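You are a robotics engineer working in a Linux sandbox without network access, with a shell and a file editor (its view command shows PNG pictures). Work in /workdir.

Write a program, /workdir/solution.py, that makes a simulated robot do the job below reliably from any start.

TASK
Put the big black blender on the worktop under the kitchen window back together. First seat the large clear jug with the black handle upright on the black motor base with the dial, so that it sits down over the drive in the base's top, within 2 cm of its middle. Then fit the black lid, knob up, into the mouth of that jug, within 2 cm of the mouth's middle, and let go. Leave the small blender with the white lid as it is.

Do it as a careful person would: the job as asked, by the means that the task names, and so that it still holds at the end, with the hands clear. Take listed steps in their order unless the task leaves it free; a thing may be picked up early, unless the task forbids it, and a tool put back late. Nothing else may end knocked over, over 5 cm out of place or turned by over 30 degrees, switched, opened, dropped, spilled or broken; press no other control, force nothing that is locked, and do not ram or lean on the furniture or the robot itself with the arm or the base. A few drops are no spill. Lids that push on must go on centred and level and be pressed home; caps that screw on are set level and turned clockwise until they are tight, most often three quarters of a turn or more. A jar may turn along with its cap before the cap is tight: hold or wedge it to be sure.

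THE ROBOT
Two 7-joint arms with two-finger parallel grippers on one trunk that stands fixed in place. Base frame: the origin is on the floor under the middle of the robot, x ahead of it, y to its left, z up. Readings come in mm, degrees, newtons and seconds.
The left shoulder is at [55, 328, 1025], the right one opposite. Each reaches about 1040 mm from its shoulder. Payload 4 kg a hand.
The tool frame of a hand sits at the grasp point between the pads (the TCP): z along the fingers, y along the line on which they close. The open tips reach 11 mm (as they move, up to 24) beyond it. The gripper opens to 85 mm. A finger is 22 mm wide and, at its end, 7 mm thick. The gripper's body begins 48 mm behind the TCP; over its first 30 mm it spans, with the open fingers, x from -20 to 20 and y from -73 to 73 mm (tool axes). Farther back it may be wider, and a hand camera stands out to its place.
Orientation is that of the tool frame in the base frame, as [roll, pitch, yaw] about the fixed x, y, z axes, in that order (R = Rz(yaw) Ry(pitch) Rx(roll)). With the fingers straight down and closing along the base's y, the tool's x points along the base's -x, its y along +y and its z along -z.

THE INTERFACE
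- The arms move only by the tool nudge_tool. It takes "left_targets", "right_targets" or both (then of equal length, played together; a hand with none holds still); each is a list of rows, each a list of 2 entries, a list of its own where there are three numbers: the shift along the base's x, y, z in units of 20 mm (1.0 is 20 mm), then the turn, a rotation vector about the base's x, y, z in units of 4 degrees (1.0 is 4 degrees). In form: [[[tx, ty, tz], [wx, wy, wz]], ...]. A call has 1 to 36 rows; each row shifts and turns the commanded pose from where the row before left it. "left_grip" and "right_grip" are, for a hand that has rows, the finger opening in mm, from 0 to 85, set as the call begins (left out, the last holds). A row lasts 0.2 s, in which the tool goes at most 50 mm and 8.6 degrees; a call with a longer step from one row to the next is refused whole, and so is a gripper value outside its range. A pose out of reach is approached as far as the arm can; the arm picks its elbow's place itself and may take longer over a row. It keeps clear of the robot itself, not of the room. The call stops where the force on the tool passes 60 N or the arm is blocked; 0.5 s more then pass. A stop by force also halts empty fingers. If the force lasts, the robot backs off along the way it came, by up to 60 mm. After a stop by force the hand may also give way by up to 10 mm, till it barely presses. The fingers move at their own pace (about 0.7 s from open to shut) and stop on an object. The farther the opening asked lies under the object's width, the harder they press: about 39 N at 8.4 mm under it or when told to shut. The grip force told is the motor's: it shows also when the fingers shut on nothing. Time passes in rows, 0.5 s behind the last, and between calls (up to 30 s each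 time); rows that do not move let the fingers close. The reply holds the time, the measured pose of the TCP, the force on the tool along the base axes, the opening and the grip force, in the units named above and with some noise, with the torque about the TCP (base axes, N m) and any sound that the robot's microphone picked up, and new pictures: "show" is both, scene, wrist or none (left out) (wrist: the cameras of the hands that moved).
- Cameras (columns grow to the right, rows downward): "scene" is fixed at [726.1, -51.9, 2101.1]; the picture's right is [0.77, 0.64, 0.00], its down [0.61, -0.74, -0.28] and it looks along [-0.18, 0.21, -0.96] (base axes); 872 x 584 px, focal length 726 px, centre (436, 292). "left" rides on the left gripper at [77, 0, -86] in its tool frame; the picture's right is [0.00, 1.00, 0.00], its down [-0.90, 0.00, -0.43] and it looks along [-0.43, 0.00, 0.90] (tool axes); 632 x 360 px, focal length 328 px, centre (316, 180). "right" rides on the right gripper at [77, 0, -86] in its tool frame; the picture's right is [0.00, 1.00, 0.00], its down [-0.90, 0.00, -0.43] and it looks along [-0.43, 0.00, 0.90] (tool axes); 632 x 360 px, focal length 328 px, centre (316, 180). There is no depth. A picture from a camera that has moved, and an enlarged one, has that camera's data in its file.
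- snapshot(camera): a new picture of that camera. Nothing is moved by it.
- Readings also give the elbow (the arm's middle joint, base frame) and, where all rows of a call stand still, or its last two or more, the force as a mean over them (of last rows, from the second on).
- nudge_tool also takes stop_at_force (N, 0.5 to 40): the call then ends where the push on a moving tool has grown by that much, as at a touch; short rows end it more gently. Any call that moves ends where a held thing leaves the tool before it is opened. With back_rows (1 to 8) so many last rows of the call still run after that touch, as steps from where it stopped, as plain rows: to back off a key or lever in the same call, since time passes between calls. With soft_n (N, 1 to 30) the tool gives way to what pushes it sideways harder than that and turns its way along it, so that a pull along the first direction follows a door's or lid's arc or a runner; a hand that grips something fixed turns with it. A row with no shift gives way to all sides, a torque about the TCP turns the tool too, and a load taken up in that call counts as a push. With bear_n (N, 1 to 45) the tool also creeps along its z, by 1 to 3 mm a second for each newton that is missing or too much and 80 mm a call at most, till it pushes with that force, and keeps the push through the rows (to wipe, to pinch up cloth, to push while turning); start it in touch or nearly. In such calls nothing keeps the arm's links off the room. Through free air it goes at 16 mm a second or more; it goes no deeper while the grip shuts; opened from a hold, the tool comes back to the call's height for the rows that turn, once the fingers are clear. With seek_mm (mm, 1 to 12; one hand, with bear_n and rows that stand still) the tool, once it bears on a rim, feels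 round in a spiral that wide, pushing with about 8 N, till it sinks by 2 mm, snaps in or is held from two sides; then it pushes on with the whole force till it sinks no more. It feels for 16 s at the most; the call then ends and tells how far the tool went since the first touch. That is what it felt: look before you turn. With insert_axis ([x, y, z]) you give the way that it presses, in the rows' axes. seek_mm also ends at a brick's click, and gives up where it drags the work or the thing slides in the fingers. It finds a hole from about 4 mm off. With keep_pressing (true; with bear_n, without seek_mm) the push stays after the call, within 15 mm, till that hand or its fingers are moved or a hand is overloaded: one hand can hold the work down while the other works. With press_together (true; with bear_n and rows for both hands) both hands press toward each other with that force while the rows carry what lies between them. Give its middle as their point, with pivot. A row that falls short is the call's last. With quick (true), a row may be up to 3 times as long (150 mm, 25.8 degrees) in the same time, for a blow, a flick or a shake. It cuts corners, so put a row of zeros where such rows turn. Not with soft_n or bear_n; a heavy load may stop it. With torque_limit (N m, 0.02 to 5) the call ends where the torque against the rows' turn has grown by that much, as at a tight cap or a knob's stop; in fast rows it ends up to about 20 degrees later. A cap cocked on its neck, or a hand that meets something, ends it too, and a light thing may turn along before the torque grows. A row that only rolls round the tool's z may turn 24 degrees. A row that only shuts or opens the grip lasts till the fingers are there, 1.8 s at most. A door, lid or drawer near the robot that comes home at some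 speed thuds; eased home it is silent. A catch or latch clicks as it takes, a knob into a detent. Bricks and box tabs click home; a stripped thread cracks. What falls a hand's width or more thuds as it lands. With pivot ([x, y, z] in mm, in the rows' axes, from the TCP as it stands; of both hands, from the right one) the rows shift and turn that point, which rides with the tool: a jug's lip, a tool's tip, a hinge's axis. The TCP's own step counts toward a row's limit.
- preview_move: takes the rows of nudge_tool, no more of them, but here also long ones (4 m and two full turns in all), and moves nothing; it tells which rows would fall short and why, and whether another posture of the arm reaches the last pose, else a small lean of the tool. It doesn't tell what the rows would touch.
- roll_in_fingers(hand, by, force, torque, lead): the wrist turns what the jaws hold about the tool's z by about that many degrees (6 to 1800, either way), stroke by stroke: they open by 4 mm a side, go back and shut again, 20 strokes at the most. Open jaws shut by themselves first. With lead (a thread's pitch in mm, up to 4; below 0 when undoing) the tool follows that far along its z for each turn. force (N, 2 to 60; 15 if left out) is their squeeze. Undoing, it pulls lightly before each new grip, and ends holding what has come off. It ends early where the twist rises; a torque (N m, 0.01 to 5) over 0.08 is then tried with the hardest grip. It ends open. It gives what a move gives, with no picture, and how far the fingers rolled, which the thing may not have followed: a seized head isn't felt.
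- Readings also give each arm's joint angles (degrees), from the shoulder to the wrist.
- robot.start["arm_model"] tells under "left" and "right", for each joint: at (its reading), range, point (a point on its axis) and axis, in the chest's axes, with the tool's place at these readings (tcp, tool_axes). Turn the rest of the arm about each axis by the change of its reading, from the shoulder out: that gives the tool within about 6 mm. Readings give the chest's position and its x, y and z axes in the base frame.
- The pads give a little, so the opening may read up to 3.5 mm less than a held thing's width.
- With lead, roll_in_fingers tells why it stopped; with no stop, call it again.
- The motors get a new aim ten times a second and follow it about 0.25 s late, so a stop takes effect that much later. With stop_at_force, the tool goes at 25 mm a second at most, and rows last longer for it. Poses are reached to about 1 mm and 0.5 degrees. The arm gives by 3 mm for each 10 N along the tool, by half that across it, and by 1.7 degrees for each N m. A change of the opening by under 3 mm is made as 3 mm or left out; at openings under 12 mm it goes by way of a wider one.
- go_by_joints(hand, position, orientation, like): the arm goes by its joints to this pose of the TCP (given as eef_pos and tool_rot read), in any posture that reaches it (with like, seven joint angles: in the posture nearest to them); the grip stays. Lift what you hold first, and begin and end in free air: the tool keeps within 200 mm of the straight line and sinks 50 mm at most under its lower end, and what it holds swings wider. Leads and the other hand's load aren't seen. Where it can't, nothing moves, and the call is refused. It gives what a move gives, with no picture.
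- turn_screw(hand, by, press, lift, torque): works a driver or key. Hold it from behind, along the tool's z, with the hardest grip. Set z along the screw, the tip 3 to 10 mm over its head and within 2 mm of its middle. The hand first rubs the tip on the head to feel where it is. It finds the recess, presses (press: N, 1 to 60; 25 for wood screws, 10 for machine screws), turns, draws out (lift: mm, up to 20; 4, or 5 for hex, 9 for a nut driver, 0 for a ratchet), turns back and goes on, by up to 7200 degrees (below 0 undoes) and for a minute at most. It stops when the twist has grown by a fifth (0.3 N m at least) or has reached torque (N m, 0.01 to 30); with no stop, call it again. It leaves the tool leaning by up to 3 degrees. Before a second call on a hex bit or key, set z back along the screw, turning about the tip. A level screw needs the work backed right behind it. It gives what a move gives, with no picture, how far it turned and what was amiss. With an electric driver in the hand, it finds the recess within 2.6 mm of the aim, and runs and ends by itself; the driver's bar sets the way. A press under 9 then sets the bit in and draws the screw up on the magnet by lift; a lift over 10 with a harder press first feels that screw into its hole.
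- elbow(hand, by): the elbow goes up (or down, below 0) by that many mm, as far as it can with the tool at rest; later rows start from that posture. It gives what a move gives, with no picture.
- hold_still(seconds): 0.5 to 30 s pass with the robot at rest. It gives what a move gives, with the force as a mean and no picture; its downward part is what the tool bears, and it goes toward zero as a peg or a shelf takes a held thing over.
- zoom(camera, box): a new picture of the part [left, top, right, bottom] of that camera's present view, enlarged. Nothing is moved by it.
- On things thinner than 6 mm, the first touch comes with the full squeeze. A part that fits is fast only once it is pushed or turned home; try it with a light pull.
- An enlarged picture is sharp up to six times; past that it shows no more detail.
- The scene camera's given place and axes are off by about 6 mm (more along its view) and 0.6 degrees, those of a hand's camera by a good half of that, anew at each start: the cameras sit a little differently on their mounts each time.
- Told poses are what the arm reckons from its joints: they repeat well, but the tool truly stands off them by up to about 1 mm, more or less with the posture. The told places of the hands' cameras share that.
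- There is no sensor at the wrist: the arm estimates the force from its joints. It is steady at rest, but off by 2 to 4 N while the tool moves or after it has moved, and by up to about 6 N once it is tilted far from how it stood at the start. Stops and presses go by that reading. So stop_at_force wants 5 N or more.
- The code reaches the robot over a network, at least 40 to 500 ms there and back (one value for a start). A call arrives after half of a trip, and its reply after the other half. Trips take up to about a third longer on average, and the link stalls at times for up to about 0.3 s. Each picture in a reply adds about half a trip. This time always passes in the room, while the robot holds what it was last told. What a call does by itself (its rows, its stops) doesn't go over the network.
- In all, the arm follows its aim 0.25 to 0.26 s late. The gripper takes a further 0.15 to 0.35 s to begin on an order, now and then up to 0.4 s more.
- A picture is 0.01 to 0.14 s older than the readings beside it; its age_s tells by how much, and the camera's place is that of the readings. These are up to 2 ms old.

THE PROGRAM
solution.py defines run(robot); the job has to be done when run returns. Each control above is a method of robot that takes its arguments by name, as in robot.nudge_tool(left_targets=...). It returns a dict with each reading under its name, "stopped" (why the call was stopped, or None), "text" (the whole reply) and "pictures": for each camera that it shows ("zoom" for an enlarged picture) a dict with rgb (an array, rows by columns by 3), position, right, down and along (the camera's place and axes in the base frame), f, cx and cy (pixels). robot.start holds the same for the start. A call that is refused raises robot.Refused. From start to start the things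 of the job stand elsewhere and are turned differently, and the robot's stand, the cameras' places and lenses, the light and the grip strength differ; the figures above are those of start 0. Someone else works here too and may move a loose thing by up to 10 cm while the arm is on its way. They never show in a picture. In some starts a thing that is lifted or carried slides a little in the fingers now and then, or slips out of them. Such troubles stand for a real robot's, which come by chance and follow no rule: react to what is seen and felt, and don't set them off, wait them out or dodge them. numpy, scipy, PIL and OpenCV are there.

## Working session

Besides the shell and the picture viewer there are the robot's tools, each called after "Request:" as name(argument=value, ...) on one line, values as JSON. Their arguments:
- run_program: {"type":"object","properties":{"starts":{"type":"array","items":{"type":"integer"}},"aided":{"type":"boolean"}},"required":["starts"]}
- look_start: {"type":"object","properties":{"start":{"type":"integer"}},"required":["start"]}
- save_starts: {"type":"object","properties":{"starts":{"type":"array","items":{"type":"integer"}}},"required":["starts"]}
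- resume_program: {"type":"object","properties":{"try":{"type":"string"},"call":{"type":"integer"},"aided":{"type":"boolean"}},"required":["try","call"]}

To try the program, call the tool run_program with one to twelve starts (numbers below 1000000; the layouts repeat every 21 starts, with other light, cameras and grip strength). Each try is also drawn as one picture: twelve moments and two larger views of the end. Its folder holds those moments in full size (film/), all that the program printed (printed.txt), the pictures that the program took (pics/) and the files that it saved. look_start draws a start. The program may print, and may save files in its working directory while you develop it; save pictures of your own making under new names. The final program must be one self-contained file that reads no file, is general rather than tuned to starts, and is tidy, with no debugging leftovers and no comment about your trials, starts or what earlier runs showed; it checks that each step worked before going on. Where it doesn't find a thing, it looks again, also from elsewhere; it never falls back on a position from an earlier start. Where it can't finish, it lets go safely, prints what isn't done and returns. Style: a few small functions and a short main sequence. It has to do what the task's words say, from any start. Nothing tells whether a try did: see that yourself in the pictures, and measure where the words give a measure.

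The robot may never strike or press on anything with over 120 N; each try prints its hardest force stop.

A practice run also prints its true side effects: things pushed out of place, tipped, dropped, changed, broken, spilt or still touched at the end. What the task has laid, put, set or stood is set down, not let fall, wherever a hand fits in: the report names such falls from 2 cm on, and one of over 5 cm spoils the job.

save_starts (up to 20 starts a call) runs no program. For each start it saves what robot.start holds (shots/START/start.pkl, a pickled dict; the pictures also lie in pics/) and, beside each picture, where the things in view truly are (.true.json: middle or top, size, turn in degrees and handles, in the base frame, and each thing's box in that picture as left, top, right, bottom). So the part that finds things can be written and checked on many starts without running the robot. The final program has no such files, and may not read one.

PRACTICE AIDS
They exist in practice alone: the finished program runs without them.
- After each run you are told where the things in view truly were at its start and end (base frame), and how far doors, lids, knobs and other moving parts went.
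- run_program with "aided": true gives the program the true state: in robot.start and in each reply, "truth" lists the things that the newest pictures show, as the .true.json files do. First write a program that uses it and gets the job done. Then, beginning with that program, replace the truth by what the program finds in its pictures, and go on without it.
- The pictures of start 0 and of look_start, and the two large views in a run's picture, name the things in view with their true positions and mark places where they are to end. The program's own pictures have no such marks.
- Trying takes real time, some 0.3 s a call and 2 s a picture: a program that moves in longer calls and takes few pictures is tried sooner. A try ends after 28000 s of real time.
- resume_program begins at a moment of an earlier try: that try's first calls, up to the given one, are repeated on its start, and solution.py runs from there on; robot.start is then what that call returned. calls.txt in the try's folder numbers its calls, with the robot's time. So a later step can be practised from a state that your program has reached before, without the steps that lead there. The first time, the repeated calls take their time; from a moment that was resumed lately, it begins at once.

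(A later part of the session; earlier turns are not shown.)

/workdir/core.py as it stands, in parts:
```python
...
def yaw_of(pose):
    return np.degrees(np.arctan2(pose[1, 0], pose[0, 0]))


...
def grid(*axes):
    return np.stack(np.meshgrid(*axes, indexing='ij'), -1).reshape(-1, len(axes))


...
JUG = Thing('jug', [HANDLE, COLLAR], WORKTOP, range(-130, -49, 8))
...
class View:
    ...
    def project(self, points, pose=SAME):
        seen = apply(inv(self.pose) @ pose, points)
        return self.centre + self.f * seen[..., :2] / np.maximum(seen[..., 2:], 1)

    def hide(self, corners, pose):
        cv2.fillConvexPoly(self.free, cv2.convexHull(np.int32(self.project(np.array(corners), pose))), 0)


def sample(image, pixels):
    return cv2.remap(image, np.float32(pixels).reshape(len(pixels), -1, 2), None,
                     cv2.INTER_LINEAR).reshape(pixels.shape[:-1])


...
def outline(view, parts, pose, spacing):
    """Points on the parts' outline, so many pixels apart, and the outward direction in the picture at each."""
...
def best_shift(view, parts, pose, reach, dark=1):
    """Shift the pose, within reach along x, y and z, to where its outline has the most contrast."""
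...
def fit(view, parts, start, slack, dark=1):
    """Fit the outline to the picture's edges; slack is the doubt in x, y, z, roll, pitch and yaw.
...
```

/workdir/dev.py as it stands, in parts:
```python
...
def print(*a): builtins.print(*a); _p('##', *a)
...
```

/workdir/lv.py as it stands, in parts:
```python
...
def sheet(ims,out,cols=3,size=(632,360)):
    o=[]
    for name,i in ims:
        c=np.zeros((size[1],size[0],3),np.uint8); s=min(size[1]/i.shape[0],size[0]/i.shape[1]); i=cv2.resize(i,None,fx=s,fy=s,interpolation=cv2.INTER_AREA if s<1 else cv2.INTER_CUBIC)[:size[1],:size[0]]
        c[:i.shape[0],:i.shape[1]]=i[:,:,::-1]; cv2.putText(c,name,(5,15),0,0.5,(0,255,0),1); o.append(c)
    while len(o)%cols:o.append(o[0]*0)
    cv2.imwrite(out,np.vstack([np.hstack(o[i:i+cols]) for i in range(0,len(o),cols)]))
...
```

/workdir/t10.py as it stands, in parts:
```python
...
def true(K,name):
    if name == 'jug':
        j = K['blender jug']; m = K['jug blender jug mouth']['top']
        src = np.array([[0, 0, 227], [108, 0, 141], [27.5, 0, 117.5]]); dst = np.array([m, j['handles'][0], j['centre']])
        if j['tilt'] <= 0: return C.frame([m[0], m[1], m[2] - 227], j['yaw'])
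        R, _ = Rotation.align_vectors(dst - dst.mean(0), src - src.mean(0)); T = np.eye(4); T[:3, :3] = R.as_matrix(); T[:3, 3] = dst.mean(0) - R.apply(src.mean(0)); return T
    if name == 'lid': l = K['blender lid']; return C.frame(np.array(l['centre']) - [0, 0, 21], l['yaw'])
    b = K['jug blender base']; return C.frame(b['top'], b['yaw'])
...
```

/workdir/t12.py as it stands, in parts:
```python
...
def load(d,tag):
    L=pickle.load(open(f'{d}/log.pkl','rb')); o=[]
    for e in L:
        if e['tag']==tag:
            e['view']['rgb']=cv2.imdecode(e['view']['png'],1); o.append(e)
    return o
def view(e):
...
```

```bash
cd /workdir && python3 sm.py 022 | cut -c1-230 | uniq -c | head -60; grep -n "" runs/022_start5/out.txt | sed -n '8,75p' | cut -c1-200
```

```text
      1 022_start10 search:mot 0.84/1.5/0.4 search:jug 0.65/1.5/0.8 close_in:jug 0.76/1.3/1.0 place_jug:mot 0.72/3.3/0.6 watch_jug:jug 0.84/5.2/3.7 look_at_m:jug 0.76/1.1/0.3 search:lid 0.99/1.4/0.2 close_in:lid 0.91/0.9/0.5 watch_lid:lid
      1    elbow maxy get_ready [  22  463 1423] maxx fetch_lid [ 303  218 1350] minz close_in [ 221   -9 1215] |q| [161  62 131 139 114 117 154]
      1     ## Trying again: the jug is not where it was expected.
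      1     m 203 l lift [508 447 987] F [1 1 1] w0 STOP stopped in row 3 (left hand): the held thing left the tool; the commanded pose is now
      1     ## Trying again: the fingers hold nothing.
      1 022_start12 search:mot 0.84/0.9/0.3 search:jug 0.68/2.9/1.6 close_in:jug 0.72/5.7/7.7 place_jug:mot 0.70/1.8/0.0 watch_jug:jug 0.85/3.7/8.0 look_at_m:jug 0.76/1.4/1.0 search:lid 1.00/0.6/0.1 close_in:lid 1.00/0.8/0.2 watch_lid:lid
      1    elbow maxy withdraw [   3  631 1314] maxx seat_jug [ 327  483 1312] minz close_in [ 181  -14 1235] |q| [160  59 173 128 144 117 155]
      1     ## Trying again: the jug is not where it was expected.
      1 022_start3 search:mot 0.87/3.2/0.3 search:jug 0.66/1.4/0.5 close_in:jug 0.86/1.6/0.6 place_jug:mot 0.73/2.2/0.1 watch_jug:jug 0.84/3.5/10.1 look_at_m:jug 0.79/2.0/0.4 search:lid 1.00/2.0/0.4 close_in:lid 1.00/1.5/0.5 watch_lid:lid
      1    elbow maxy withdraw [  38  636 1314] maxx press_home [ 322  218 1335] minz close_in [ 142  -58 1166] |q| [165  70 174 138  68 117 154]
      1     ## Trying again: the jug is not where it was expected.
      1 022_start4 search:mot 0.84/1.7/0.2 search:jug 0.73/1.5/0.3 close_in:jug 0.82/1.6/2.1 place_jug:mot 0.72/1.2/0.2 watch_jug:jug 0.85/4.2/9.9 look_at_m:jug 0.79/1.4/0.4 search:lid 1.00/1.1/0.1 close_in:lid 1.00/1.0/0.2 watch_lid:lid 
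      1    elbow maxy withdraw [   4  631 1314] maxx press_home [ 335  245 1332] minz close_in [ 137  -40 1210] |q| [166  63 173 111 139 117 155]
      1 022_start5 search:mot 0.81/6.9/0.2 search:jug 0.76/3.9/0.6 close_in:jug 0.69/3.2/3.1 place_jug:mot 0.67/1.2/0.2 watch_jug:jug 0.81/3.9/2.0 look_at_m:jug 0.77/1.1/2.7 search:lid 0.97/4.3/0.8
      1    elbow maxy withdraw [  16  632 1315] maxx seat_jug [ 290   98 1290] minz seat_jug [ 290   98 1290] |q| [100  50 131 111 127 117 154]
      1     ## Trying again: the jug is not where it was expected.
      1     !! right hand out of reach, approached as far as the arm can: row 16 (row 16: the arm would meet the other arm
      1     !! right hand out of reach, approached as far as the arm can: row 1 (row 1: the arm would meet the other arm; 
      1     !! left hand out of reach, approached as far as the arm can: row 11 (row 11: the arm would meet the other arm;
      1     ## Trying again: the left hand cannot get there.
      1     !! left hand out of reach, approached as far as the arm can: row 11 (row 11: the arm would meet the other arm;
      1     ## Trying again: the left hand cannot get there.
      1     !! left hand out of reach, approached as far as the arm can: row 11 (row 11: the arm would meet the other arm;
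      1     ## Trying again: the left hand cannot get there.
      1     !! left hand out of reach, approached as far as the arm can: row 11 (row 11: the arm would meet the other arm;
      1     ## Trying again: the left hand cannot get there.
      1     !! left hand out of reach, approached as far as the arm can: row 11 (row 11: the arm would meet the other arm;
      1     ## Trying again: the left hand cannot get there.
      1     !! left hand out of reach, approached as far as the arm can: row 11 (row 11: the arm would meet the other arm;
      1     ## Trying again: the left hand cannot get there.
      1     !! left hand out of reach, approached as far as the arm can: row 11 (row 11: the arm would meet the other arm;
      1     ## Trying again: the left hand cannot get there.
      1     !! left hand out of reach, approached as far as the arm can: row 11 (row 11: the arm would meet the other arm;
      1     ## Trying again: the left hand cannot get there.
      1     !! left hand out of reach, approached as far as the arm can: row 11 (row 11: the arm would meet the other arm;
      1     ## Trying again: the left hand cannot get there.
      1     !! left hand out of reach, approached as far as the arm can: row 11 (row 11: the arm would meet the other arm;
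      1     ## Trying again: the left hand cannot get there.
      1     !! left hand out of reach, approached as far as the arm can: row 11 (row 11: the arm would meet the other arm;
      1     ## Trying again: the left hand cannot get there.
      1     !! left hand out of reach, approached as far as the arm can: row 11 (row 11: the arm would meet the other arm;
      1     ## Not done: the lid is not on the jug (the left hand cannot get there).
      1 022_start8 search:mot 0.82/1.3/0.1 search:jug 0.73/1.1/0.4 close_in:jug 0.64/5.6/8.6 place_jug:mot 0.69/1.3/0.1 watch_jug:jug 0.84/5.2/13.3 look_at_m:jug 0.86/1.0/0.8 search:lid 0.95/0.7/0.4 close_in:lid 0.96/0.4/0.3 watch_lid:lid
      1    elbow maxy withdraw [ 182  649 1271] maxx place_jug [ 318  540 1283] minz close_in [ 187   -7 1244] |q| [156  59 173 128 142 118 151]
      1     ## Trying again: the jug is not where it was expected.
8:see 2 search motor base sup 0.82 true [ 830  425 1080] y-90 t0 err [ 6.3 -1.1  0.1] y-0.2 t0.0
9:m 34 l find [ 340  131 1321] [-14 -30 -34  89  -4  68 -16] E [-152  284 1386] F [ 0  3 -1] w85 
10:see 3 search jug sup 0.76 true [548 -78 925] y-90 t0 err [ 3.9 -1.9  0.1] y-0.4 t0.0
11:m 46 l close_in [ 408 -194 1248] [83 39 -1 49 69 94 15] E [  97   68 1352] F [-1  3 -2] w36 
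12:see 4 close_in jug sup 0.82 true [548 -78 925] y-90 t0 err [-0.1 -3.2 -0.1] y-0.5 t0.1
13:m 49 l close_in [ 425 -187 1198] [83 38  1 66 74 87  1] E [  96   73 1356] F [ 0  3 -2] w36 
14:see 5 close_in jug sup 0.25 true [591 -49 925] y-89 t0 err [-33.9 -14.2  -0.1] y2.4 t0.1
15:## Trying again: the jug is not where it was expected.
16:m 52 l withdraw [ 382 -193 1210] [87 38  0 64 73 92  2] E [  77   72 1357] F [ 0  4 -1] w36 
17:m 54 l withdraw [ 382 -192 1300] [88 37  1 49 74 96 17] E [  76   79 1362] F [ 1  3 -1] w36 
18:m 59 l withdraw [ 330  380 1329] [ 81 -46   3 102  59  99 -54] E [  16  632 1315] F [ 1  3 -1] w85 
19:m 64 l withdraw [ 330  380 1330] [  4 -40  10 101   0  61   8] E [-208  353 1349] F [ 0  3 -1] w85 
20:m 65 l find [ 330  380 1330] [  3 -40   9 102   0  60   7] E [-211  350 1346] F [ 0  4 -1] w85 
21:see 6 search motor base sup 0.81 true [ 830  425 1080] y-90 t0 err [ 6.9 -1.2  0. ] y-0.1 t0.0
22:m 69 l find [ 340  131 1320] [-13 -30 -34  89  -4  67 -16] E [-151  286 1386] F [0 4 0] w85 
23:see 7 search jug sup 0.76 true [591 -49 925] y-89 t0 err [ 3.1 -1.5  0. ] y-0.6 t0.0
24:m 81 l close_in [ 452 -166 1248] [76 36 -7 55 73 92 14] E [ 127   90 1364] F [ 0  4 -1] w36 
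25:see 8 close_in jug sup 0.79 true [591 -49 925] y-89 t0 err [-0.4 -2.3 -0.1] y-0.5 t0.1
26:m 84 l close_in [ 470 -160 1199] [75 36 -5 69 78 85  0] E [ 129   92 1365] F [-1  3 -1] w36 
27:see 9 close_in jug sup 0.77 true [591 -49 925] y-89 t0 err [-0.1 -2.3 -0.2] y-0.4 t0.2
28:m 86 l close_in [ 493 -152 1155] [ 74  38  -2  79  85  81 -13] E [ 135   81 1355] F [0 4 0] w36 
29:see 10 close_in jug sup 0.83 true [591 -49 925] y-89 t0 err [ 0.3 -1.8 -0.5] y-0.3 t0.3
30:m 90 l close_in [ 522 -147 1142] [ 73  41   0  83  91  79 -21] E [ 144   66 1342] F [ 0  3 -1] w36 
31:see 11 close_in jug sup 0.82 true [591 -49 925] y-89 t0 err [ 0.9 -1.2 -0.5] y-0.5 t0.2
32:m 94 l close_in [ 548 -142 1136] [ 72  43   3  86  98  78 -28] E [ 154   56 1330] F [ 0  3 -1] w36 
33:see 12 close_in jug sup 0.91 true [591 -49 925] y-89 t0 err [ 2.8 -1.1 -0.3] y-1.6 t0.3
34:m 98 l close_in [ 575 -138 1136] [ 70  44   4  86 102  74 -30] E [ 166   60 1329] F [-1  4 -2] w36 
35:see 13 close_in jug sup 0.69 true [591 -49 925] y-89 t0 err [ 2.4 -2.6 -0.2] y-3.1 t0.2
36:m 102 l close_in [ 593 -139 1136] [ 68  44   5  86 104  72 -30] E [ 175   62 1328] F [ 0  3 -2] w36 
37:see 14 close_in jug sup 0.87 true [591 -49 925] y-89 t0 err [ 1.5 -1.6  0.1] y-1.6 t0.2
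38:m 106 l lift [ 593 -140 1157] [ 68  42   4  84 103  71 -28] E [ 172   72 1338] F [ 0  3 -6] w22 
39:m 110 l place_jug [ 594 -140 1336] [66 32  2 67 94 67  1] E [ 154  128 1381] F [-1  4 -8] w20 
40:m 114 l place_jug [ 597  296 1441] [ 44 -13  23 102  97  25  11] E [  -2  399 1435] F [-1  4 -7] w20 
41:m 119 l place_jug [ 874  294 1441] [ 35  35  63  57 104 -17 -35] E [ 268  197 1365] F [ 0  3 -6] w20 
42:m 121 l place_jug [ 874  295 1330] [ 42  42  71  76  45 -21  18] E [ 278  148 1336] F [ 0  4 -6] w21 
43:m 129 r place_jug [ 330   52 1150] [-22 -23 -83 138 -37 -31   5] E [-101 -276 1410] F [-2  3  1] w0 
44:m 135 r place_jug [ 681  381 1094] [-107  -74 -126   51  -60  -23    6] E [ 163   63 1137] F [-2  2  3] w0 
45:see 15 place_jug motor base sup 0.67 true [ 830  425 1080] y-90 t0 err [-0.4 -1.2  0.9] y0.2 t0.1
46:see 16 watch_jug jug sup 0.98 true [ 867  357 1111] y-100 t7 err [ 0.1 -2.2  1.5] y-0.7 t6.5
47:m 142 l seat_jug [ 874  307 1307] [ 47  50  81  76  38 -13  22] E [ 290   98 1290] F [ 0  3 -7] w26 
48:see 17 watch_jug jug sup 0.95 true [ 854  390 1097] y-89 t1 err [ 3.9 -1.1  0.8] y-0.8 t0.5
49:m 147 l seat_jug [ 847  341 1306] [ 48  48  84  83  36 -20  24] E [ 281  100 1300] F [ 0  2 -6] w26 
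50:see 18 watch_jug jug sup 0.94 true [ 830  424 1096] y-89 t0 err [-0.6 -0.9  1.7] y0.3 t0.7
51:m 150 l centre_jug [ 848  343 1304] [ 47  47  83  84  38 -22  25] E [ 281  108 1307] F [-1  3 -6] w26 
52:see 19 watch_jug jug sup 0.97 true [ 830  425 1094] y-92 t1 err [ 0.1 -1.1  1.8] y1.0 t0.2
53:m 154 l seat_jug [ 847  342 1290] [ 48  50  85  86  36 -24  24] E [ 287   98 1293] F [ 0  4 -5] w26 STOP stopped in row 8 (left hand): the force on the tool changed by as much as was asked; the c
54:see 20 watch_jug jug sup 0.81 true [ 833  426 1080] y-91 t0 err [ 0.8 -0.7  1.9] y1.1 t1.4
55:see 21 watch_jug jug sup 0.83 true [ 832  428 1080] y-91 t0 err [ 0.9 -0.4  1.7] y2.0 t1.0
56:m 164 l let_go [ 784  330 1287] [ 58  48  93  98  32 -29  29] E [ 239   67 1301] F [ 0  3 -2] w37 
57:see 22 watch_jug jug sup 0.83 true [ 827  428 1080] y-95 t0 err [ 0.6 -1.1  1.7] y0.8 t0.8
58:m 170 r place_jug [ 417  131 1136] [ -71  -26 -124  126  -29  -42   -2] E [ -17 -154 1400] F [-2  2  2] w0 
59:!! right hand out of reach, approached as far as the arm can: row 16 (row 16: the arm would meet the other arm; short by 4.0 mm and 0.0 degrees)
60:m 171 r place_jug [ 417  131 1136] [ -71  -26 -124  126  -29  -42   -2] E [ -17 -154 1399] F [-2  3  2] w0 
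61:!! right hand out of reach, approached as far as the arm can: row 1 (row 1: the arm would meet the other arm; short by 24.0 mm and 1.0 degrees)
62:m 172 l withdraw [ 740  320 1285] [ 66  47  99 106  32 -31  31] E [ 201   51 1307] F [0 3 0] w37 
63:m 173 l withdraw [ 740  320 1300] [ 66  45  98 104  34 -29  31] E [ 194   60 1319] F [-1  4 -2] w37 
64:m 182 l withdraw [ 329  381 1330] [  68  -46    5  102 -127  -89  133] E [ -48  614 1316] F [0 3 0] w85 
65:m 191 l withdraw [ 331  380 1330] [  3 -40   9 102   0  60   8] E [-209  349 1348] F [0 4 0] w85 
66:m 195 l look_at_mouth [ 670  327 1371] [-15  19 -58  68  80  76 -71] E [ 187  372 1424] F [ 0  2 -2] w85 
67:see 23 look_at_mouth jug sup 0.82 true [ 827  428 1080] y-95 t0 err [ 0.4  1.  -0. ] y2.4 t0.0
68:m 200 l find [ 330  380 1330] [  1 -40   9 102  -2  60   9] E [-209  340 1349] F [0 3 0] w85 
69:see 24 search lid sup 0.99 true [566 333 925] y-68 t0 err [ 4.1 -1.5  0.1] y-0.6 t0.0
70:m 209 l close_in [ 495  309 1163] [  27   10  -19  110   71   84 -119] E [ 128  301 1439] F [ 0  1 -2] w60 
71:!! left hand out of reach, approached as far as the arm can: row 11 (row 11: the arm would meet the other arm; short by 9.0 mm and 2.0 degrees)
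72:## Trying again: the left hand cannot get there.
73:m 211 l withdraw [ 467  278 1181] [  24   11  -30  107   69   93 -119] E [ 131  305 1439] F [ 1  2 -1] w60 
74:m 213 l withdraw [ 467  278 1300] [ 24   6 -29  89  69  99 -97] E [  97  320 1444] F [ 0  1 -3] w60 
75:m 216 l withdraw [ 330  379 1329] [ 44 -44   8 102  37  72 -31] E [-148  538 1326] F [0 4 0] w85 
```

```bash
cd /workdir && sed -n '9,66p' runs/022_start8/out.txt | cut -c1-170 | sed 's/  */ /g'
```

```text
m 34 l find [ 340 131 1320] [-13 -30 -34 90 -4 67 -16] E [-153 287 1385] F [-1 -1 -1] w85 
see 3 search jug sup 0.79 true [488 -47 925] y-90 t0 err [-0.5 1.1 0. ] y0.1 t0.0
m 47 l close_in [ 345 -161 1249] [95 33 10 60 63 95 11] E [ 47 99 1376] F [-2 -1 0] w36 
see 4 close_in jug sup 0.77 true [488 -47 925] y-90 t0 err [-0.3 0.4 -0.1] y0.3 t0.1
m 50 l close_in [ 366 -154 1198] [95 33 11 74 68 88 -3] E [ 46 98 1375] F [-2 -1 -2] w36 
see 5 close_in jug sup 0.71 true [488 -47 925] y-90 t0 err [ 0.9 0.2 -0.1] y-0.8 t0.1
m 55 l close_in [ 389 -147 1154] [ 95 35 13 86 74 82 -15] E [ 46 87 1368] F [-2 -2 -1] w36 
see 6 close_in jug sup 0.28 true [481 21 925] y-107 t0 err [ 8.3 -69.4 -0.1] y13.7 t0.1
## Trying again: the jug is not where it was expected.
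m 58 l withdraw [ 344 -152 1162] [ 95 35 6 84 74 90 -15] E [ 43 88 1369] F [ 0 0 -1] w36 
m 60 l withdraw [ 344 -152 1300] [95 29 6 67 76 95 6] E [ 47 125 1392] F [-1 -1 -2] w36 
m 66 l withdraw [ 330 379 1329] [ 84 -46 3 102 60 101 -55] E [ 31 634 1315] F [ 0 -1 0] w85 
m 70 l withdraw [ 330 380 1330] [ 3 -40 9 102 0 60 7] E [-210 350 1347] F [-1 -1 -2] w85 
m 71 l find [ 330 380 1330] [ 4 -40 10 102 0 60 8] E [-208 354 1348] F [-1 -1 -1] w85 
see 7 search motor base sup 0.91 true [ 730 425 1080] y-90 t0 err [-0.2 1.3 0.1] y-0.1 t0.0
m 76 l find [ 340 130 1319] [-13 -30 -34 89 -4 67 -17] E [-150 288 1387] F [-2 -1 0] w85 
see 8 search jug sup 0.73 true [481 21 925] y-107 t0 err [-0.5 0.2 0. ] y0.4 t0.0
m 85 l close_in [ 311 -46 1248] [-24 -31 -83 98 34 51 28] E [-148 249 1382] F [-1 -1 -1] w36 
see 9 close_in jug sup 0.86 true [481 21 925] y-107 t0 err [-0.3 0.1 -0. ] y0.3 t0.0
m 88 l close_in [ 334 -46 1198] [-29 -38 -85 110 42 36 15] E [-175 214 1354] F [-1 0 -2] w36 
see 10 close_in jug sup 0.79 true [481 21 925] y-107 t0 err [ 0.1 0. -0.1] y0.3 t0.1
m 94 l close_in [ 357 -48 1154] [-37 -40 -94 118 66 30 -16] E [-169 173 1341] F [-2 -2 -2] w36 
see 11 close_in jug sup 0.86 true [481 21 925] y-107 t0 err [ 0.5 0.2 -0.3] y-0.1 t0.1
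m 98 l close_in [ 386 -49 1142] [ -45 -41 -101 124 97 31 -50] E [-149 139 1336] F [-2 -1 -2] w36 
see 12 close_in jug sup 0.82 true [481 21 925] y-107 t0 err [-0.3 0.7 -0.3] y0.2 t0.2
m 102 l close_in [ 412 -54 1136] [ -61 -36 -121 125 110 49 -61] E [ -77 117 1362] F [-3 -1 -2] w36 
see 13 close_in jug sup 0.88 true [481 21 925] y-107 t0 err [ 1.6 0.1 -0.5] y-0.5 t0.2
m 106 l close_in [ 439 -60 1136] [ -67 -36 -124 125 117 50 -66] E [ -52 103 1362] F [-3 -1 -3] w36 
see 14 close_in jug sup 0.64 true [481 21 925] y-107 t0 err [ 2.9 -4.7 -0.6] y-6.2 t0.2
m 110 l close_in [ 452 -66 1135] [ -72 -34 -125 128 132 51 -75] E [ -27 106 1371] F [-2 -1 -2] w36 
see 15 close_in jug sup 0.66 true [480 20 925] y-106 t0 err [ 2.5 -5.6 -1. ] y-8.6 t0.3
m 114 l lift [ 452 -66 1156] [ -70 -31 -123 126 130 49 -71] E [ -29 126 1382] F [-2 0 -7] w20 
m 118 l place_jug [ 453 -66 1336] [ -50 -10 -110 107 105 43 -19] E [ 1 281 1439] F [-1 -2 -9] w20 
m 122 l place_jug [ 496 302 1441] [ -64 38 -146 109 112 89 26] E [ 156 570 1357] F [-1 -2 -8] w20 
m 126 l place_jug [ 771 302 1442] [ -34 46 -105 75 128 63 35] E [ 299 510 1321] F [-2 0 -6] w20 
m 129 l place_jug [ 772 301 1329] [ -37 53 -100 93 141 68 19] E [ 318 540 1283] F [-2 -1 -7] w20 
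m 138 r place_jug [ 331 49 1152] [-21 -22 -81 138 -38 -31 6] E [-100 -281 1411] F [ 2 -4 0] w0 
m 144 r place_jug [ 573 384 1095] [ -98 -64 -140 67 -57 -37 15] E [ 100 49 1204] F [ 1 -2 -1] w0 
see 16 place_jug motor base sup 0.69 true [ 730 425 1080] y-90 t0 err [ 0.7 -0.8 1.3] y-0.1 t0.2
see 17 watch_jug jug sup 0.93 true [ 762 378 1114] y-81 t3 err [ 5.2 -4. 1. ] y-13.3 t4.6
m 149 l seat_jug [ 764 300 1307] [-38 53 -99 96 142 70 20] E [ 316 543 1283] F [-2 0 -8] w20 
see 18 watch_jug jug sup 0.92 true [ 751 391 1099] y-81 t1 err [ 4.2 0.1 -0. ] y-3.4 t0.5
m 155 l seat_jug [ 729 333 1305] [ -50 56 -106 104 141 62 21] E [ 271 602 1267] F [-2 0 -7] w20 
see 19 watch_jug jug sup 0.95 true [ 727 422 1096] y-87 t0 err [1.8 1.7 2. ] y0.6 t1.4
m 158 l centre_jug [ 728 337 1304] [ -53 57 -108 104 138 56 25] E [ 258 618 1259] F [-2 -1 -8] w20 
see 20 watch_jug jug sup 0.96 true [ 730 426 1095] y-91 t1 err [ 0.1 -0.9 1.3] y1.2 t0.3
m 161 l centre_jug [ 727 336 1304] [ -54 58 -109 104 139 55 24] E [ 258 621 1255] F [-1 -2 -8] w20 
see 21 watch_jug jug sup 0.94 true [ 729 423 1093] y-91 t1 err [2. 0.1 1.9] y0.3 t0.3
m 164 l seat_jug [ 726 336 1290] [ -53 59 -108 106 142 56 23] E [ 261 624 1248] F [-2 -2 -5] w20 STOP stopped in row 8 (left hand): the force on the tool change
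see 22 watch_jug jug sup 0.85 true [ 731 425 1081] y-91 t0 err [ 1.3 -0.5 0.9] y0.2 t0.9
see 23 watch_jug jug sup 0.84 true [ 731 425 1080] y-91 t0 err [1.1 0. 1.4] y0.4 t0.6
m 175 l let_go [ 662 341 1290] [ -61 57 -114 116 138 60 20] E [ 216 641 1261] F [-2 -1 -2] w36 
see 24 watch_jug jug sup 0.85 true [ 731 425 1080] y-91 t0 err [1. 0.4 1.8] y0.7 t0.9
m 180 r place_jug [ 330 50 1151] [ -60 -2 -137 139 -56 -52 32] E [ 37 -322 1445] F [ 3 -2 -2] w0 
m 188 r place_jug [ 280 -478 1280] [ 0 -49 32 113 -11 54 38] E [-257 -334 1301] F [ 1 -1 0] w0 
m 190 l withdraw [ 616 343 1290] [ -67 55 -119 122 135 62 18] E [ 182 649 1271] F [-2 -1 -2] w36 
m 191 l withdraw [ 617 343 1300] [ -67 54 -120 120 133 61 19] E [ 178 646 1277] F [-2 0 -1] w36 
m 196 l withdraw [ 329 381 1331] [ -96 47 -173 101 62 97 -53] E [ 7 632 1313] F [-1 -1 0] w85 
```

```bash
cd /workdir && cat lv.py t12.py t10.py | head -90; grep "close_in jug" runs/022_start12/out.txt | sed 's/  */ /g'
```

```text
import sys,pickle,cv2,numpy as np
def loadlog(d):
    import glob
    f=glob.glob(f'runs/{d}*/log.pkl')[0]
    L=pickle.load(open(f,'rb'))
    for e in L:
        e['view']['rgb']=cv2.imdecode(e['view'].pop('png'),1)
    return L
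def sheet(ims,out,cols=3,size=(632,360)):
    o=[]
    for name,i in ims:
        c=np.zeros((size[1],size[0],3),np.uint8); s=min(size[1]/i.shape[0],size[0]/i.shape[1]); i=cv2.resize(i,None,fx=s,fy=s,interpolation=cv2.INTER_AREA if s<1 else cv2.INTER_CUBIC)[:size[1],:size[0]]
        c[:i.shape[0],:i.shape[1]]=i[:,:,::-1]; cv2.putText(c,name,(5,15),0,0.5,(0,255,0),1); o.append(c)
    while len(o)%cols:o.append(o[0]*0)
    cv2.imwrite(out,np.vstack([np.hstack(o[i:i+cols]) for i in range(0,len(o),cols)]))
if __name__=='__main__':
    tags=sys.argv[2].split(',')
    ims=[]
    for d in sys.argv[1].split(','):
        ims+=[(d+' '+e['tag'],e['view']['rgb']) for e in loadlog(d) if e['tag'] in tags or tags==['all']]
    sheet(ims[:int(sys.argv[3]) if len(sys.argv)>3 else 15],'v/a.png')
from t10 import *
import glob,cv2,time
def load(d,tag):
    L=pickle.load(open(f'{d}/log.pkl','rb')); o=[]
    for e in L:
        if e['tag']==tag:
            e['view']['rgb']=cv2.imdecode(e['view']['png'],1); o.append(e)
    return o
def view(e):
    v=C.View(e['view'],e['mount'])
    if e['tag']=='calib': return v
    w=e['width']; gap, tip = w / 2, 24 - 13 * (w / 85) ** 2
    finger = 12, [(gap - 1, tip), (gap + 9, tip), (gap + 18, tip - 38), (gap - 1, -55)]
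    links = 20, [(gap + 2, tip - 45), (gap + 38, tip - 51), (0, -62), (gap / 2 + 55, -62)]
    for side in (1, -1):
        for half, corners in (finger, links):
            v.hide([(x, side * y, z) for x in (-half, half) for y, z in corners], e['tool'])
    return v
RUNS=sorted(glob.glob('runs/019_*')+glob.glob('runs/02*'))
if __name__=='__main__':
  for d in RUNS:
    e=load(d,'watch_jug')[0]; v=view(e); G=true(e['known'],'jug'); _,guess,reach,slack,T,s=e['calls'][0]
    print(d,'true slide',six(np.linalg.inv(guess)@G))
    piv=C.frame([88,0,211.7])
    for yaw,tilt in ((0,0),(0,-4),(-12,-7),(12,-7),(-6,-4)):
        g=guess@piv@C.frame(yaw=yaw,pitch=tilt)@np.linalg.inv(piv)
        p,s=C.fit(v,C.JUG.parts,C.best_shift(v,C.JUG.parts,g,(24,24,24))[0],slack)
        p2,s2=C.fit(v,C.JUG.parts,p,slack)
        print('   ',yaw,tilt,six(np.linalg.inv(G)@p),'%.2f'%s,six(np.linalg.inv(G)@p2),'%.2f'%s2)
import sys,pickle,re,numpy as np
import core as C
from scipy.spatial.transform import Rotation
np.set_printoptions(precision=1,suppress=True,linewidth=200)
def true(K,name):
    if name == 'jug':
        j = K['blender jug']; m = K['jug blender jug mouth']['top']
        src = np.array([[0, 0, 227], [108, 0, 141], [27.5, 0, 117.5]]); dst = np.array([m, j['handles'][0], j['centre']])
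        if j['tilt'] <= 0: return C.frame([m[0], m[1], m[2] - 227], j['yaw'])
        R, _ = Rotation.align_vectors(dst - dst.mean(0), src - src.mean(0)); T = np.eye(4); T[:3, :3] = R.as_matrix(); T[:3, 3] = dst.mean(0) - R.apply(src.mean(0)); return T
    if name == 'lid': l = K['blender lid']; return C.frame(np.array(l['centre']) - [0, 0, 21], l['yaw'])
    b = K['jug blender base']; return C.frame(b['top'], b['yaw'])
def six(T): return np.r_[T[:3, 3], Rotation.from_matrix(T[:3, :3]).as_euler('xyz', degrees=True)]
see 4 close_in jug sup 0.91 true [509 190 925] y-90 t0 err [-1. -0.8 -0.1] y0.2 t0.0
see 5 close_in jug sup 0.90 true [509 190 925] y-90 t0 err [-1. -0.7 -0.1] y0.4 t0.1
see 6 close_in jug sup 0.24 true [576 197 925] y-87 t0 err [-66.4 -17.5 -0.1] y5.6 t0.1
see 9 close_in jug sup 0.92 true [576 197 925] y-87 t0 err [-0.7 -0.3 -0.1] y0.2 t0.1
see 10 close_in jug sup 0.95 true [576 197 925] y-87 t0 err [-0.6 -0.7 -0.2] y0.3 t0.1
see 11 close_in jug sup 0.90 true [576 197 925] y-87 t0 err [-0.1 -0.5 -0.3] y0.0 t0.1
see 12 close_in jug sup 0.85 true [576 197 925] y-87 t0 err [-0.4 -0.4 -0.5] y0.5 t0.1
see 13 close_in jug sup 0.81 true [576 197 925] y-87 t0 err [-0.4 -0. -0.5] y0.6 t0.1
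see 14 close_in jug sup 0.73 true [576 197 925] y-87 t0 err [ 3.5 -3.8 -1.1] y-5.5 t0.1
see 15 close_in jug sup 0.72 true [576 197 925] y-87 t0 err [ 5.7 -5.1 -1.4] y-7.7 t0.2
```

```bash
cd /workdir && cat > t22.py <<'EOF'
from t12 import *
from lv import sheet
def draw(e,poses,parts):
    v=view(e); im=cv2.resize(e['view']['rgb'],None,fx=2,fy=2,interpolation=cv2.INTER_CUBIC)
    im=(255*(im/255.)**0.6).astype(np.uint8)
    for T,col in zip(poses,((0,255,0),(255,0,0),(0,0,255))):
        p,o=C.outline(v,parts,T,4); px=v.project(p,T); fr=C.sample(v.free,px)>0
        for q in px[fr]: cv2.circle(im,(int(q[0]*2+1),int(q[1]*2+1)),1,col,-1)
    return im
if __name__=='__main__':
    ims=[]
    for d in ('runs/022_start8','runs/022_start12'):
        for e in load(d,'close_in'):
            if e['calls'][0][0]=='jug': ims.append((d[9:],draw(e,[true(e['known'],'jug'),e['calls'][0][4]],C.JUG.parts)))
        ims=ims[:-3][:3 if d.endswith('12') else 0]+ims[-3:]
    sheet([ims[i] for i in (0,3,1,4,2,5)],'v/a.png',2,(900,512))
EOF
python3 t22.py
```

```text
(no output)
```

View /workdir/v/a.png

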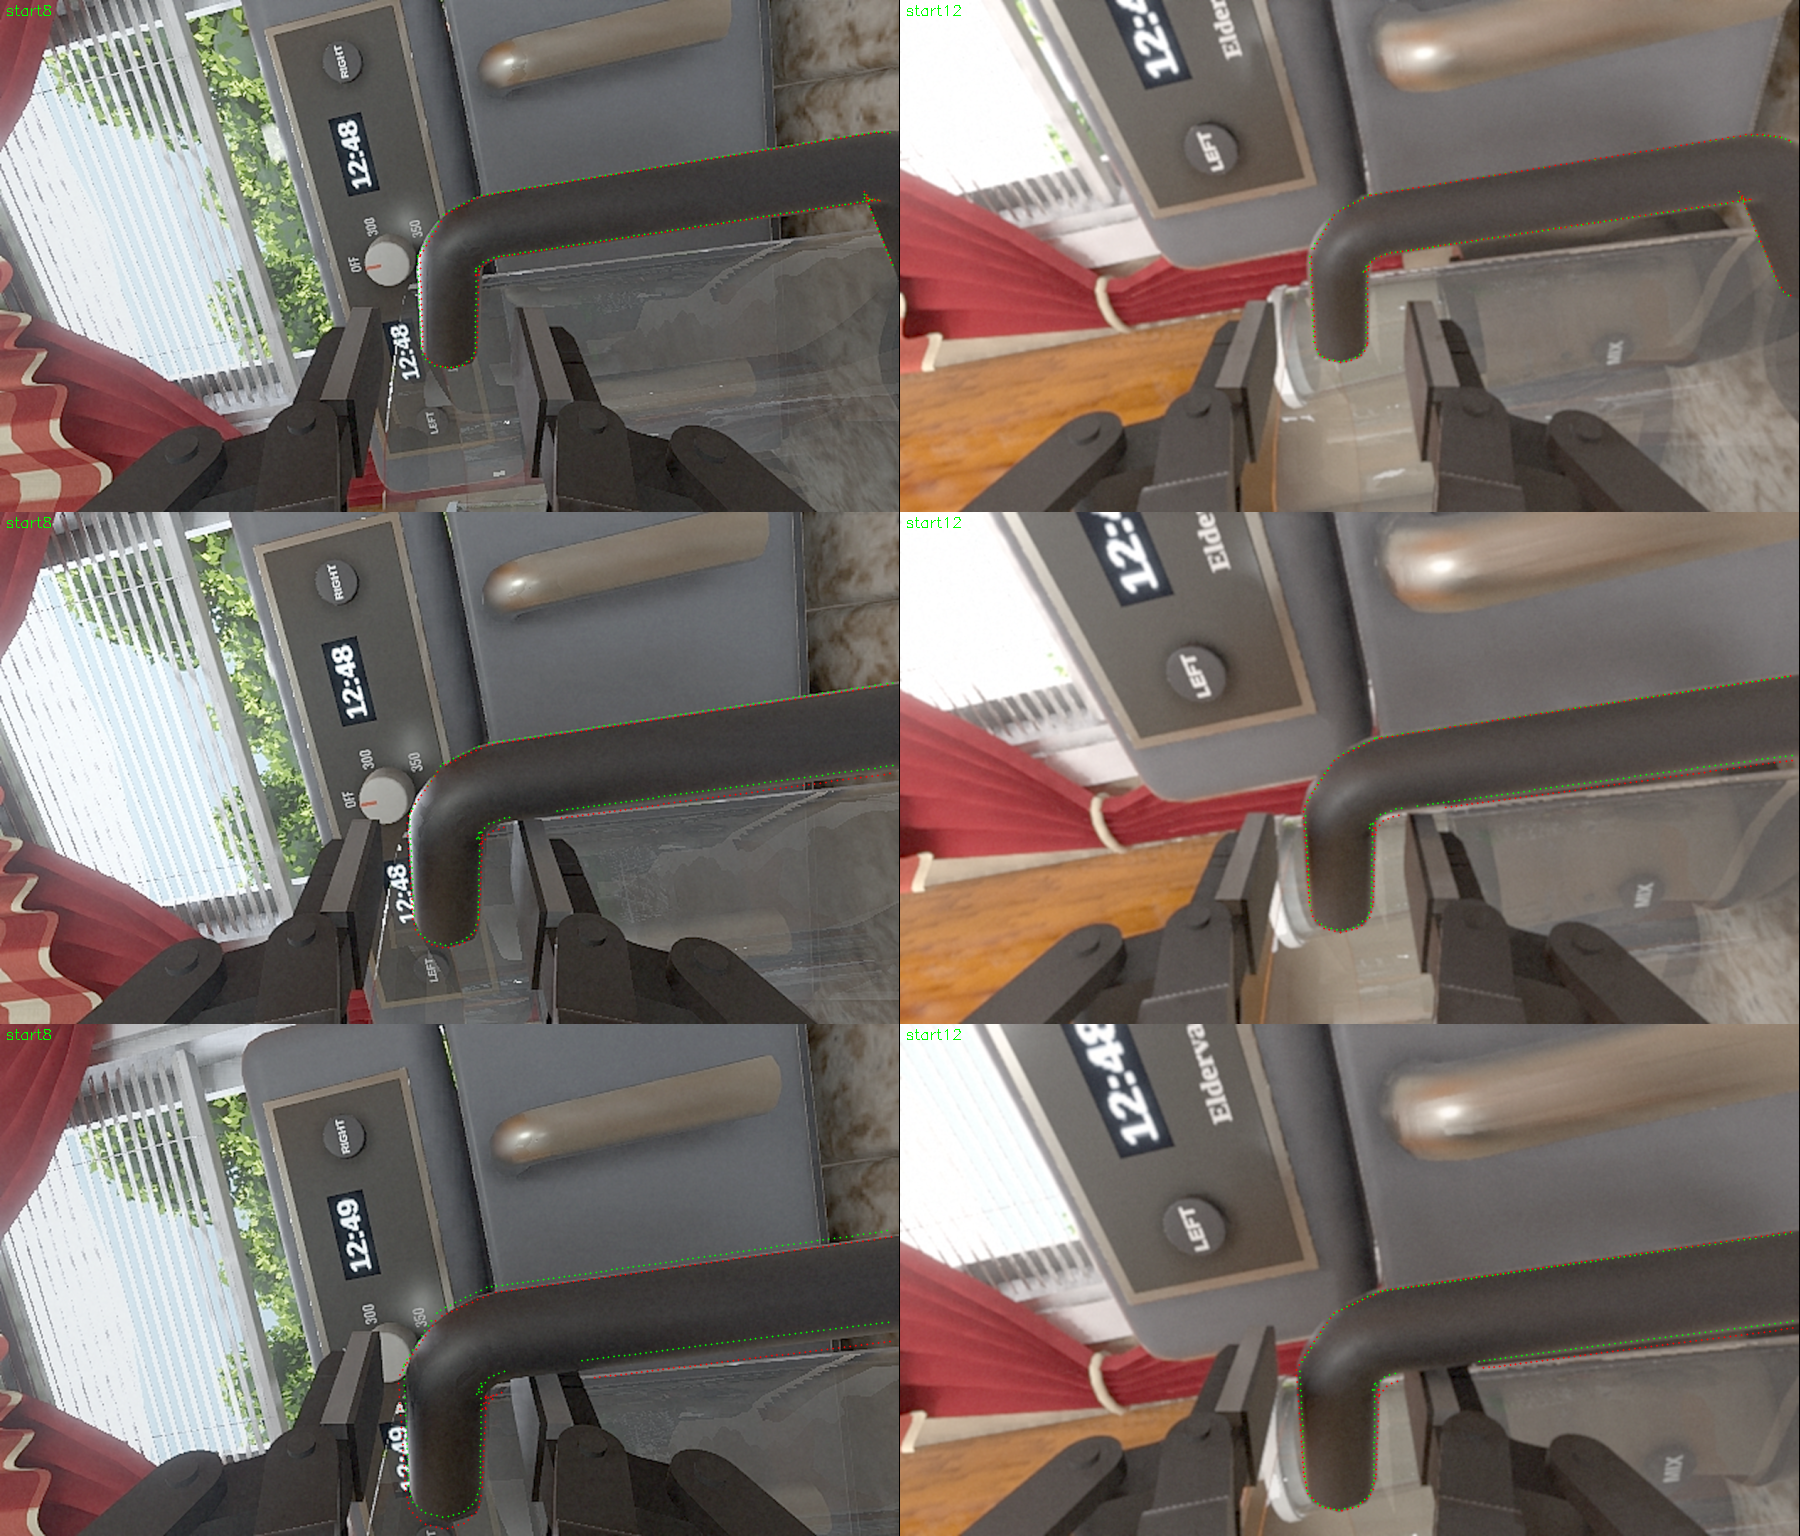

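```bash
cd /workdir && cat > t23.py <<'EOF'
"""re-run logged looks with variants of the edge finder"""
from t12 import *
import collections
from core import sample
RUNS=sorted(glob.glob('runs/02[0-9]_*'))
def collect():
    D=[]
    for d in RUNS:
        L=pickle.load(open(f'{d}/log.pkl','rb')); prev=None; k=0
        for e in L:
            if e['tag'] not in('close_in','watch_jug','place_jug','look_at_mouth'): k=0; continue
            e['view']['rgb']=cv2.imdecode(e['view']['png'],1); v=view(e)
            k=k+1 if prev==e['tag'] else 1; prev=e['tag']
            for name,guess,reach,slack,T,s in e['calls']:
                try: G=true(e['known'],name.split()[-1])
                except KeyError: continue
                if np.linalg.norm((G-T)[:3,3])>20: continue
                th={'jug':C.JUG,'lid':C.LID,'motor base':C.BASE}[name]
                if e['tag']=='look_at_mouth':
                    if name=='jug': th=th._replace(parts=[C.HANDLE])
                    v.hide(C.grid((-170, 200), (40, 200), (30, 60)), true(e['known'],'jug') @ C.MOUTH)
                tag=e['tag']+':'+name[:3]
                if tag=='close_in:jug': tag+=' near' if np.linalg.norm((G@C.TOP_BAR-e['tool'])[:3,3])<35 else ' far'
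                if tag=='watch_jug:jug':
                    if np.linalg.norm((G-guess)[:3,3])>8: continue
                    tag+=' seated' if G[2,3]<1083 else ' hover'
                D.append((tag,d,v,th,guess,reach,slack,G))
    return D
def mk(f):
    def find_edges(view, pixels, outward, span):
        across = np.arange(-span - 3, span + 3.1, 0.5)
        grey = sample(view.grey, pixels[:, None] + across[:, None] * outward[:, None])
        raw=(grey[:, 8:-4] - grey[:, 4:-8]) / (grey[:, :-12] + 15)
        strength = f(raw,grey) * np.exp(-0.5 * (across[6:-6] / span) ** 2)
        near = strength.argmax(1)[:, None] + np.arange(3, 10)
        weight = (np.take_along_axis(grey, near + 1, 1) - np.take_along_axis(grey, near - 1, 1)).clip(1e-3) ** 2
        return np.average(across[near], 1, weight), strength.max(1)
    return find_edges
def ev(D,name,slackf=lambda tag,s:s,reachf=lambda tag,r:r):
    S=collections.defaultdict(list)
    for tag,d,v,th,guess,reach,slack,G in D:
        T,s=C.fit(v,th.parts,C.best_shift(v,th.parts,guess,reachf(tag,reach))[0],slackf(tag,slack))
        P=C.TOP_BAR if 'close_in:jug' in tag else C.SAME
        S[tag].append([np.linalg.norm(((T-G)@P)[:2,3]),abs((T-G)[2,3]),abs((C.yaw_of(T)-C.yaw_of(G)+45)%90-45),s])
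    print('==',name)
    for k,a in S.items(): a=np.array(a); print('  %-24s n%3d xy rms %.2f max %.1f  z %.2f/%.1f yaw %.2f/%.1f sup %.2f/%.2f'%(k,len(a),np.sqrt(np.mean(a[:,0]**2)),a[:,0].max(),np.sqrt(np.mean(a[:,1]**2)),a[:,1].max(),np.sqrt(np.mean(a[:,2]**2)),a[:,2].max(),a[:,3].mean(),a[:,3].min()),flush=True)
if __name__=='__main__':
    D=collect(); ev(D,'base')
    for name,f in (('rel to brightest',lambda r,g:(g[:,8:-4]-g[:,4:-8])/(g[:,8:-4]+15)),('tanh.5',lambda r,g:0.5*np.tanh(r/0.5)),('mean',lambda r,g:(g[:,8:-4]-g[:,4:-8])/((g[:,:-12]+g[:,8:-4])/2+15))):
        C.find_edges=mk(f); ev(D,name)
EOF
time python3 t23.py
```

```text
== base
  close_in:jug far         n 78 xy rms 1.27 max 3.9  z 0.42/1.0 yaw 0.70/2.9 sup 0.84/0.71
  close_in:jug near        n 26 xy rms 3.80 max 10.8  z 0.81/1.6 yaw 3.00/8.6 sup 0.82/0.64
  place_jug:mot            n 16 xy rms 1.48 max 2.9  z 1.62/3.3 yaw 0.22/0.6 sup 0.72/0.67
  watch_jug:jug hover      n 55 xy rms 2.87 max 14.3  z 1.89/6.4 yaw 1.51/5.4 sup 0.92/0.64
  watch_jug:jug seated     n 47 xy rms 4.06 max 25.5  z 1.84/3.2 yaw 0.91/2.0 sup 0.84/0.57
  close_in:lid             n 70 xy rms 1.19 max 2.5  z 0.26/0.9 yaw 0.30/0.8 sup 0.99/0.89
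  look_at_mouth:jug        n 31 xy rms 1.67 max 4.9  z 0.03/0.1 yaw 1.59/2.7 sup 0.81/0.76
  look_at_mouth:lid        n  9 xy rms 1.59 max 2.6  z 0.84/1.7 yaw 0.58/1.1 sup 0.89/0.82
== rel to brightest
  close_in:jug far         n 78 xy rms 1.27 max 3.8  z 0.41/1.0 yaw 0.65/2.4 sup 0.85/0.72
  close_in:jug near        n 26 xy rms 3.99 max 10.9  z 0.80/1.6 yaw 2.89/8.8 sup 0.83/0.63
  place_jug:mot            n 16 xy rms 1.47 max 2.9  z 1.62/3.3 yaw 0.22/0.6 sup 0.72/0.68
  watch_jug:jug hover      n 55 xy rms 2.80 max 13.6  z 1.90/6.3 yaw 1.40/3.8 sup 0.93/0.66
  watch_jug:jug seated     n 47 xy rms 2.69 max 14.4  z 1.92/3.4 yaw 1.04/3.6 sup 0.85/0.57
  close_in:lid             n 70 xy rms 1.19 max 2.5  z 0.26/0.9 yaw 0.30/0.8 sup 0.99/0.89
  look_at_mouth:jug        n 31 xy rms 1.67 max 4.9  z 0.03/0.1 yaw 1.60/2.7 sup 0.81/0.74
  look_at_mouth:lid        n  9 xy rms 1.61 max 2.5  z 0.82/1.7 yaw 0.57/1.1 sup 0.90/0.84
== tanh.5
  close_in:jug far         n 78 xy rms 1.27 max 3.9  z 0.42/1.0 yaw 0.67/2.6 sup 0.85/0.71
  close_in:jug near        n 26 xy rms 3.76 max 10.9  z 0.81/1.6 yaw 2.96/8.7 sup 0.84/0.65
  place_jug:mot            n 16 xy rms 1.47 max 2.8  z 1.62/3.3 yaw 0.21/0.5 sup 0.72/0.68
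  watch_jug:jug hover      n 55 xy rms 2.85 max 14.5  z 1.90/6.5 yaw 1.34/4.0 sup 0.93/0.66
  watch_jug:jug seated     n 47 xy rms 2.61 max 13.9  z 1.86/3.2 yaw 0.99/3.0 sup 0.84/0.56
  close_in:lid             n 70 xy rms 1.19 max 2.5  z 0.25/0.9 yaw 0.30/0.8 sup 0.99/0.89
  look_at_mouth:jug        n 31 xy rms 1.67 max 4.9  z 0.03/0.1 yaw 1.59/2.7 sup 0.81/0.76
  look_at_mouth:lid        n  9 xy rms 1.57 max 2.5  z 0.83/1.7 yaw 0.58/1.1 sup 0.89/0.82
== mean
  close_in:jug far         n 78 xy rms 1.27 max 3.9  z 0.42/1.0 yaw 0.67/2.8 sup 0.84/0.71
  close_in:jug near        n 26 xy rms 3.84 max 10.9  z 0.81/1.6 yaw 3.05/8.8 sup 0.83/0.63
  place_jug:mot            n 16 xy rms 1.47 max 2.9  z 1.62/3.3 yaw 0.22/0.6 sup 0.72/0.67
  watch_jug:jug hover      n 55 xy rms 2.85 max 14.4  z 1.92/6.7 yaw 1.40/4.0 sup 0.93/0.68
  watch_jug:jug seated     n 47 xy rms 2.16 max 9.7  z 1.88/3.3 yaw 1.01/3.1 sup 0.84/0.57
  close_in:lid             n 70 xy rms 1.19 max 2.5  z 0.26/0.9 yaw 0.30/0.8 sup 0.99/0.89
  look_at_mouth:jug        n 31 xy rms 1.67 max 4.9  z 0.03/0.1 yaw 1.59/2.7 sup 0.81/0.75
  look_at_mouth:lid        n  9 xy rms 1.58 max 2.5  z 0.84/1.7 yaw 0.57/1.1 sup 0.89/0.83
real	0m33.339s
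user	0m31.826s
sys	0m3.994s
```

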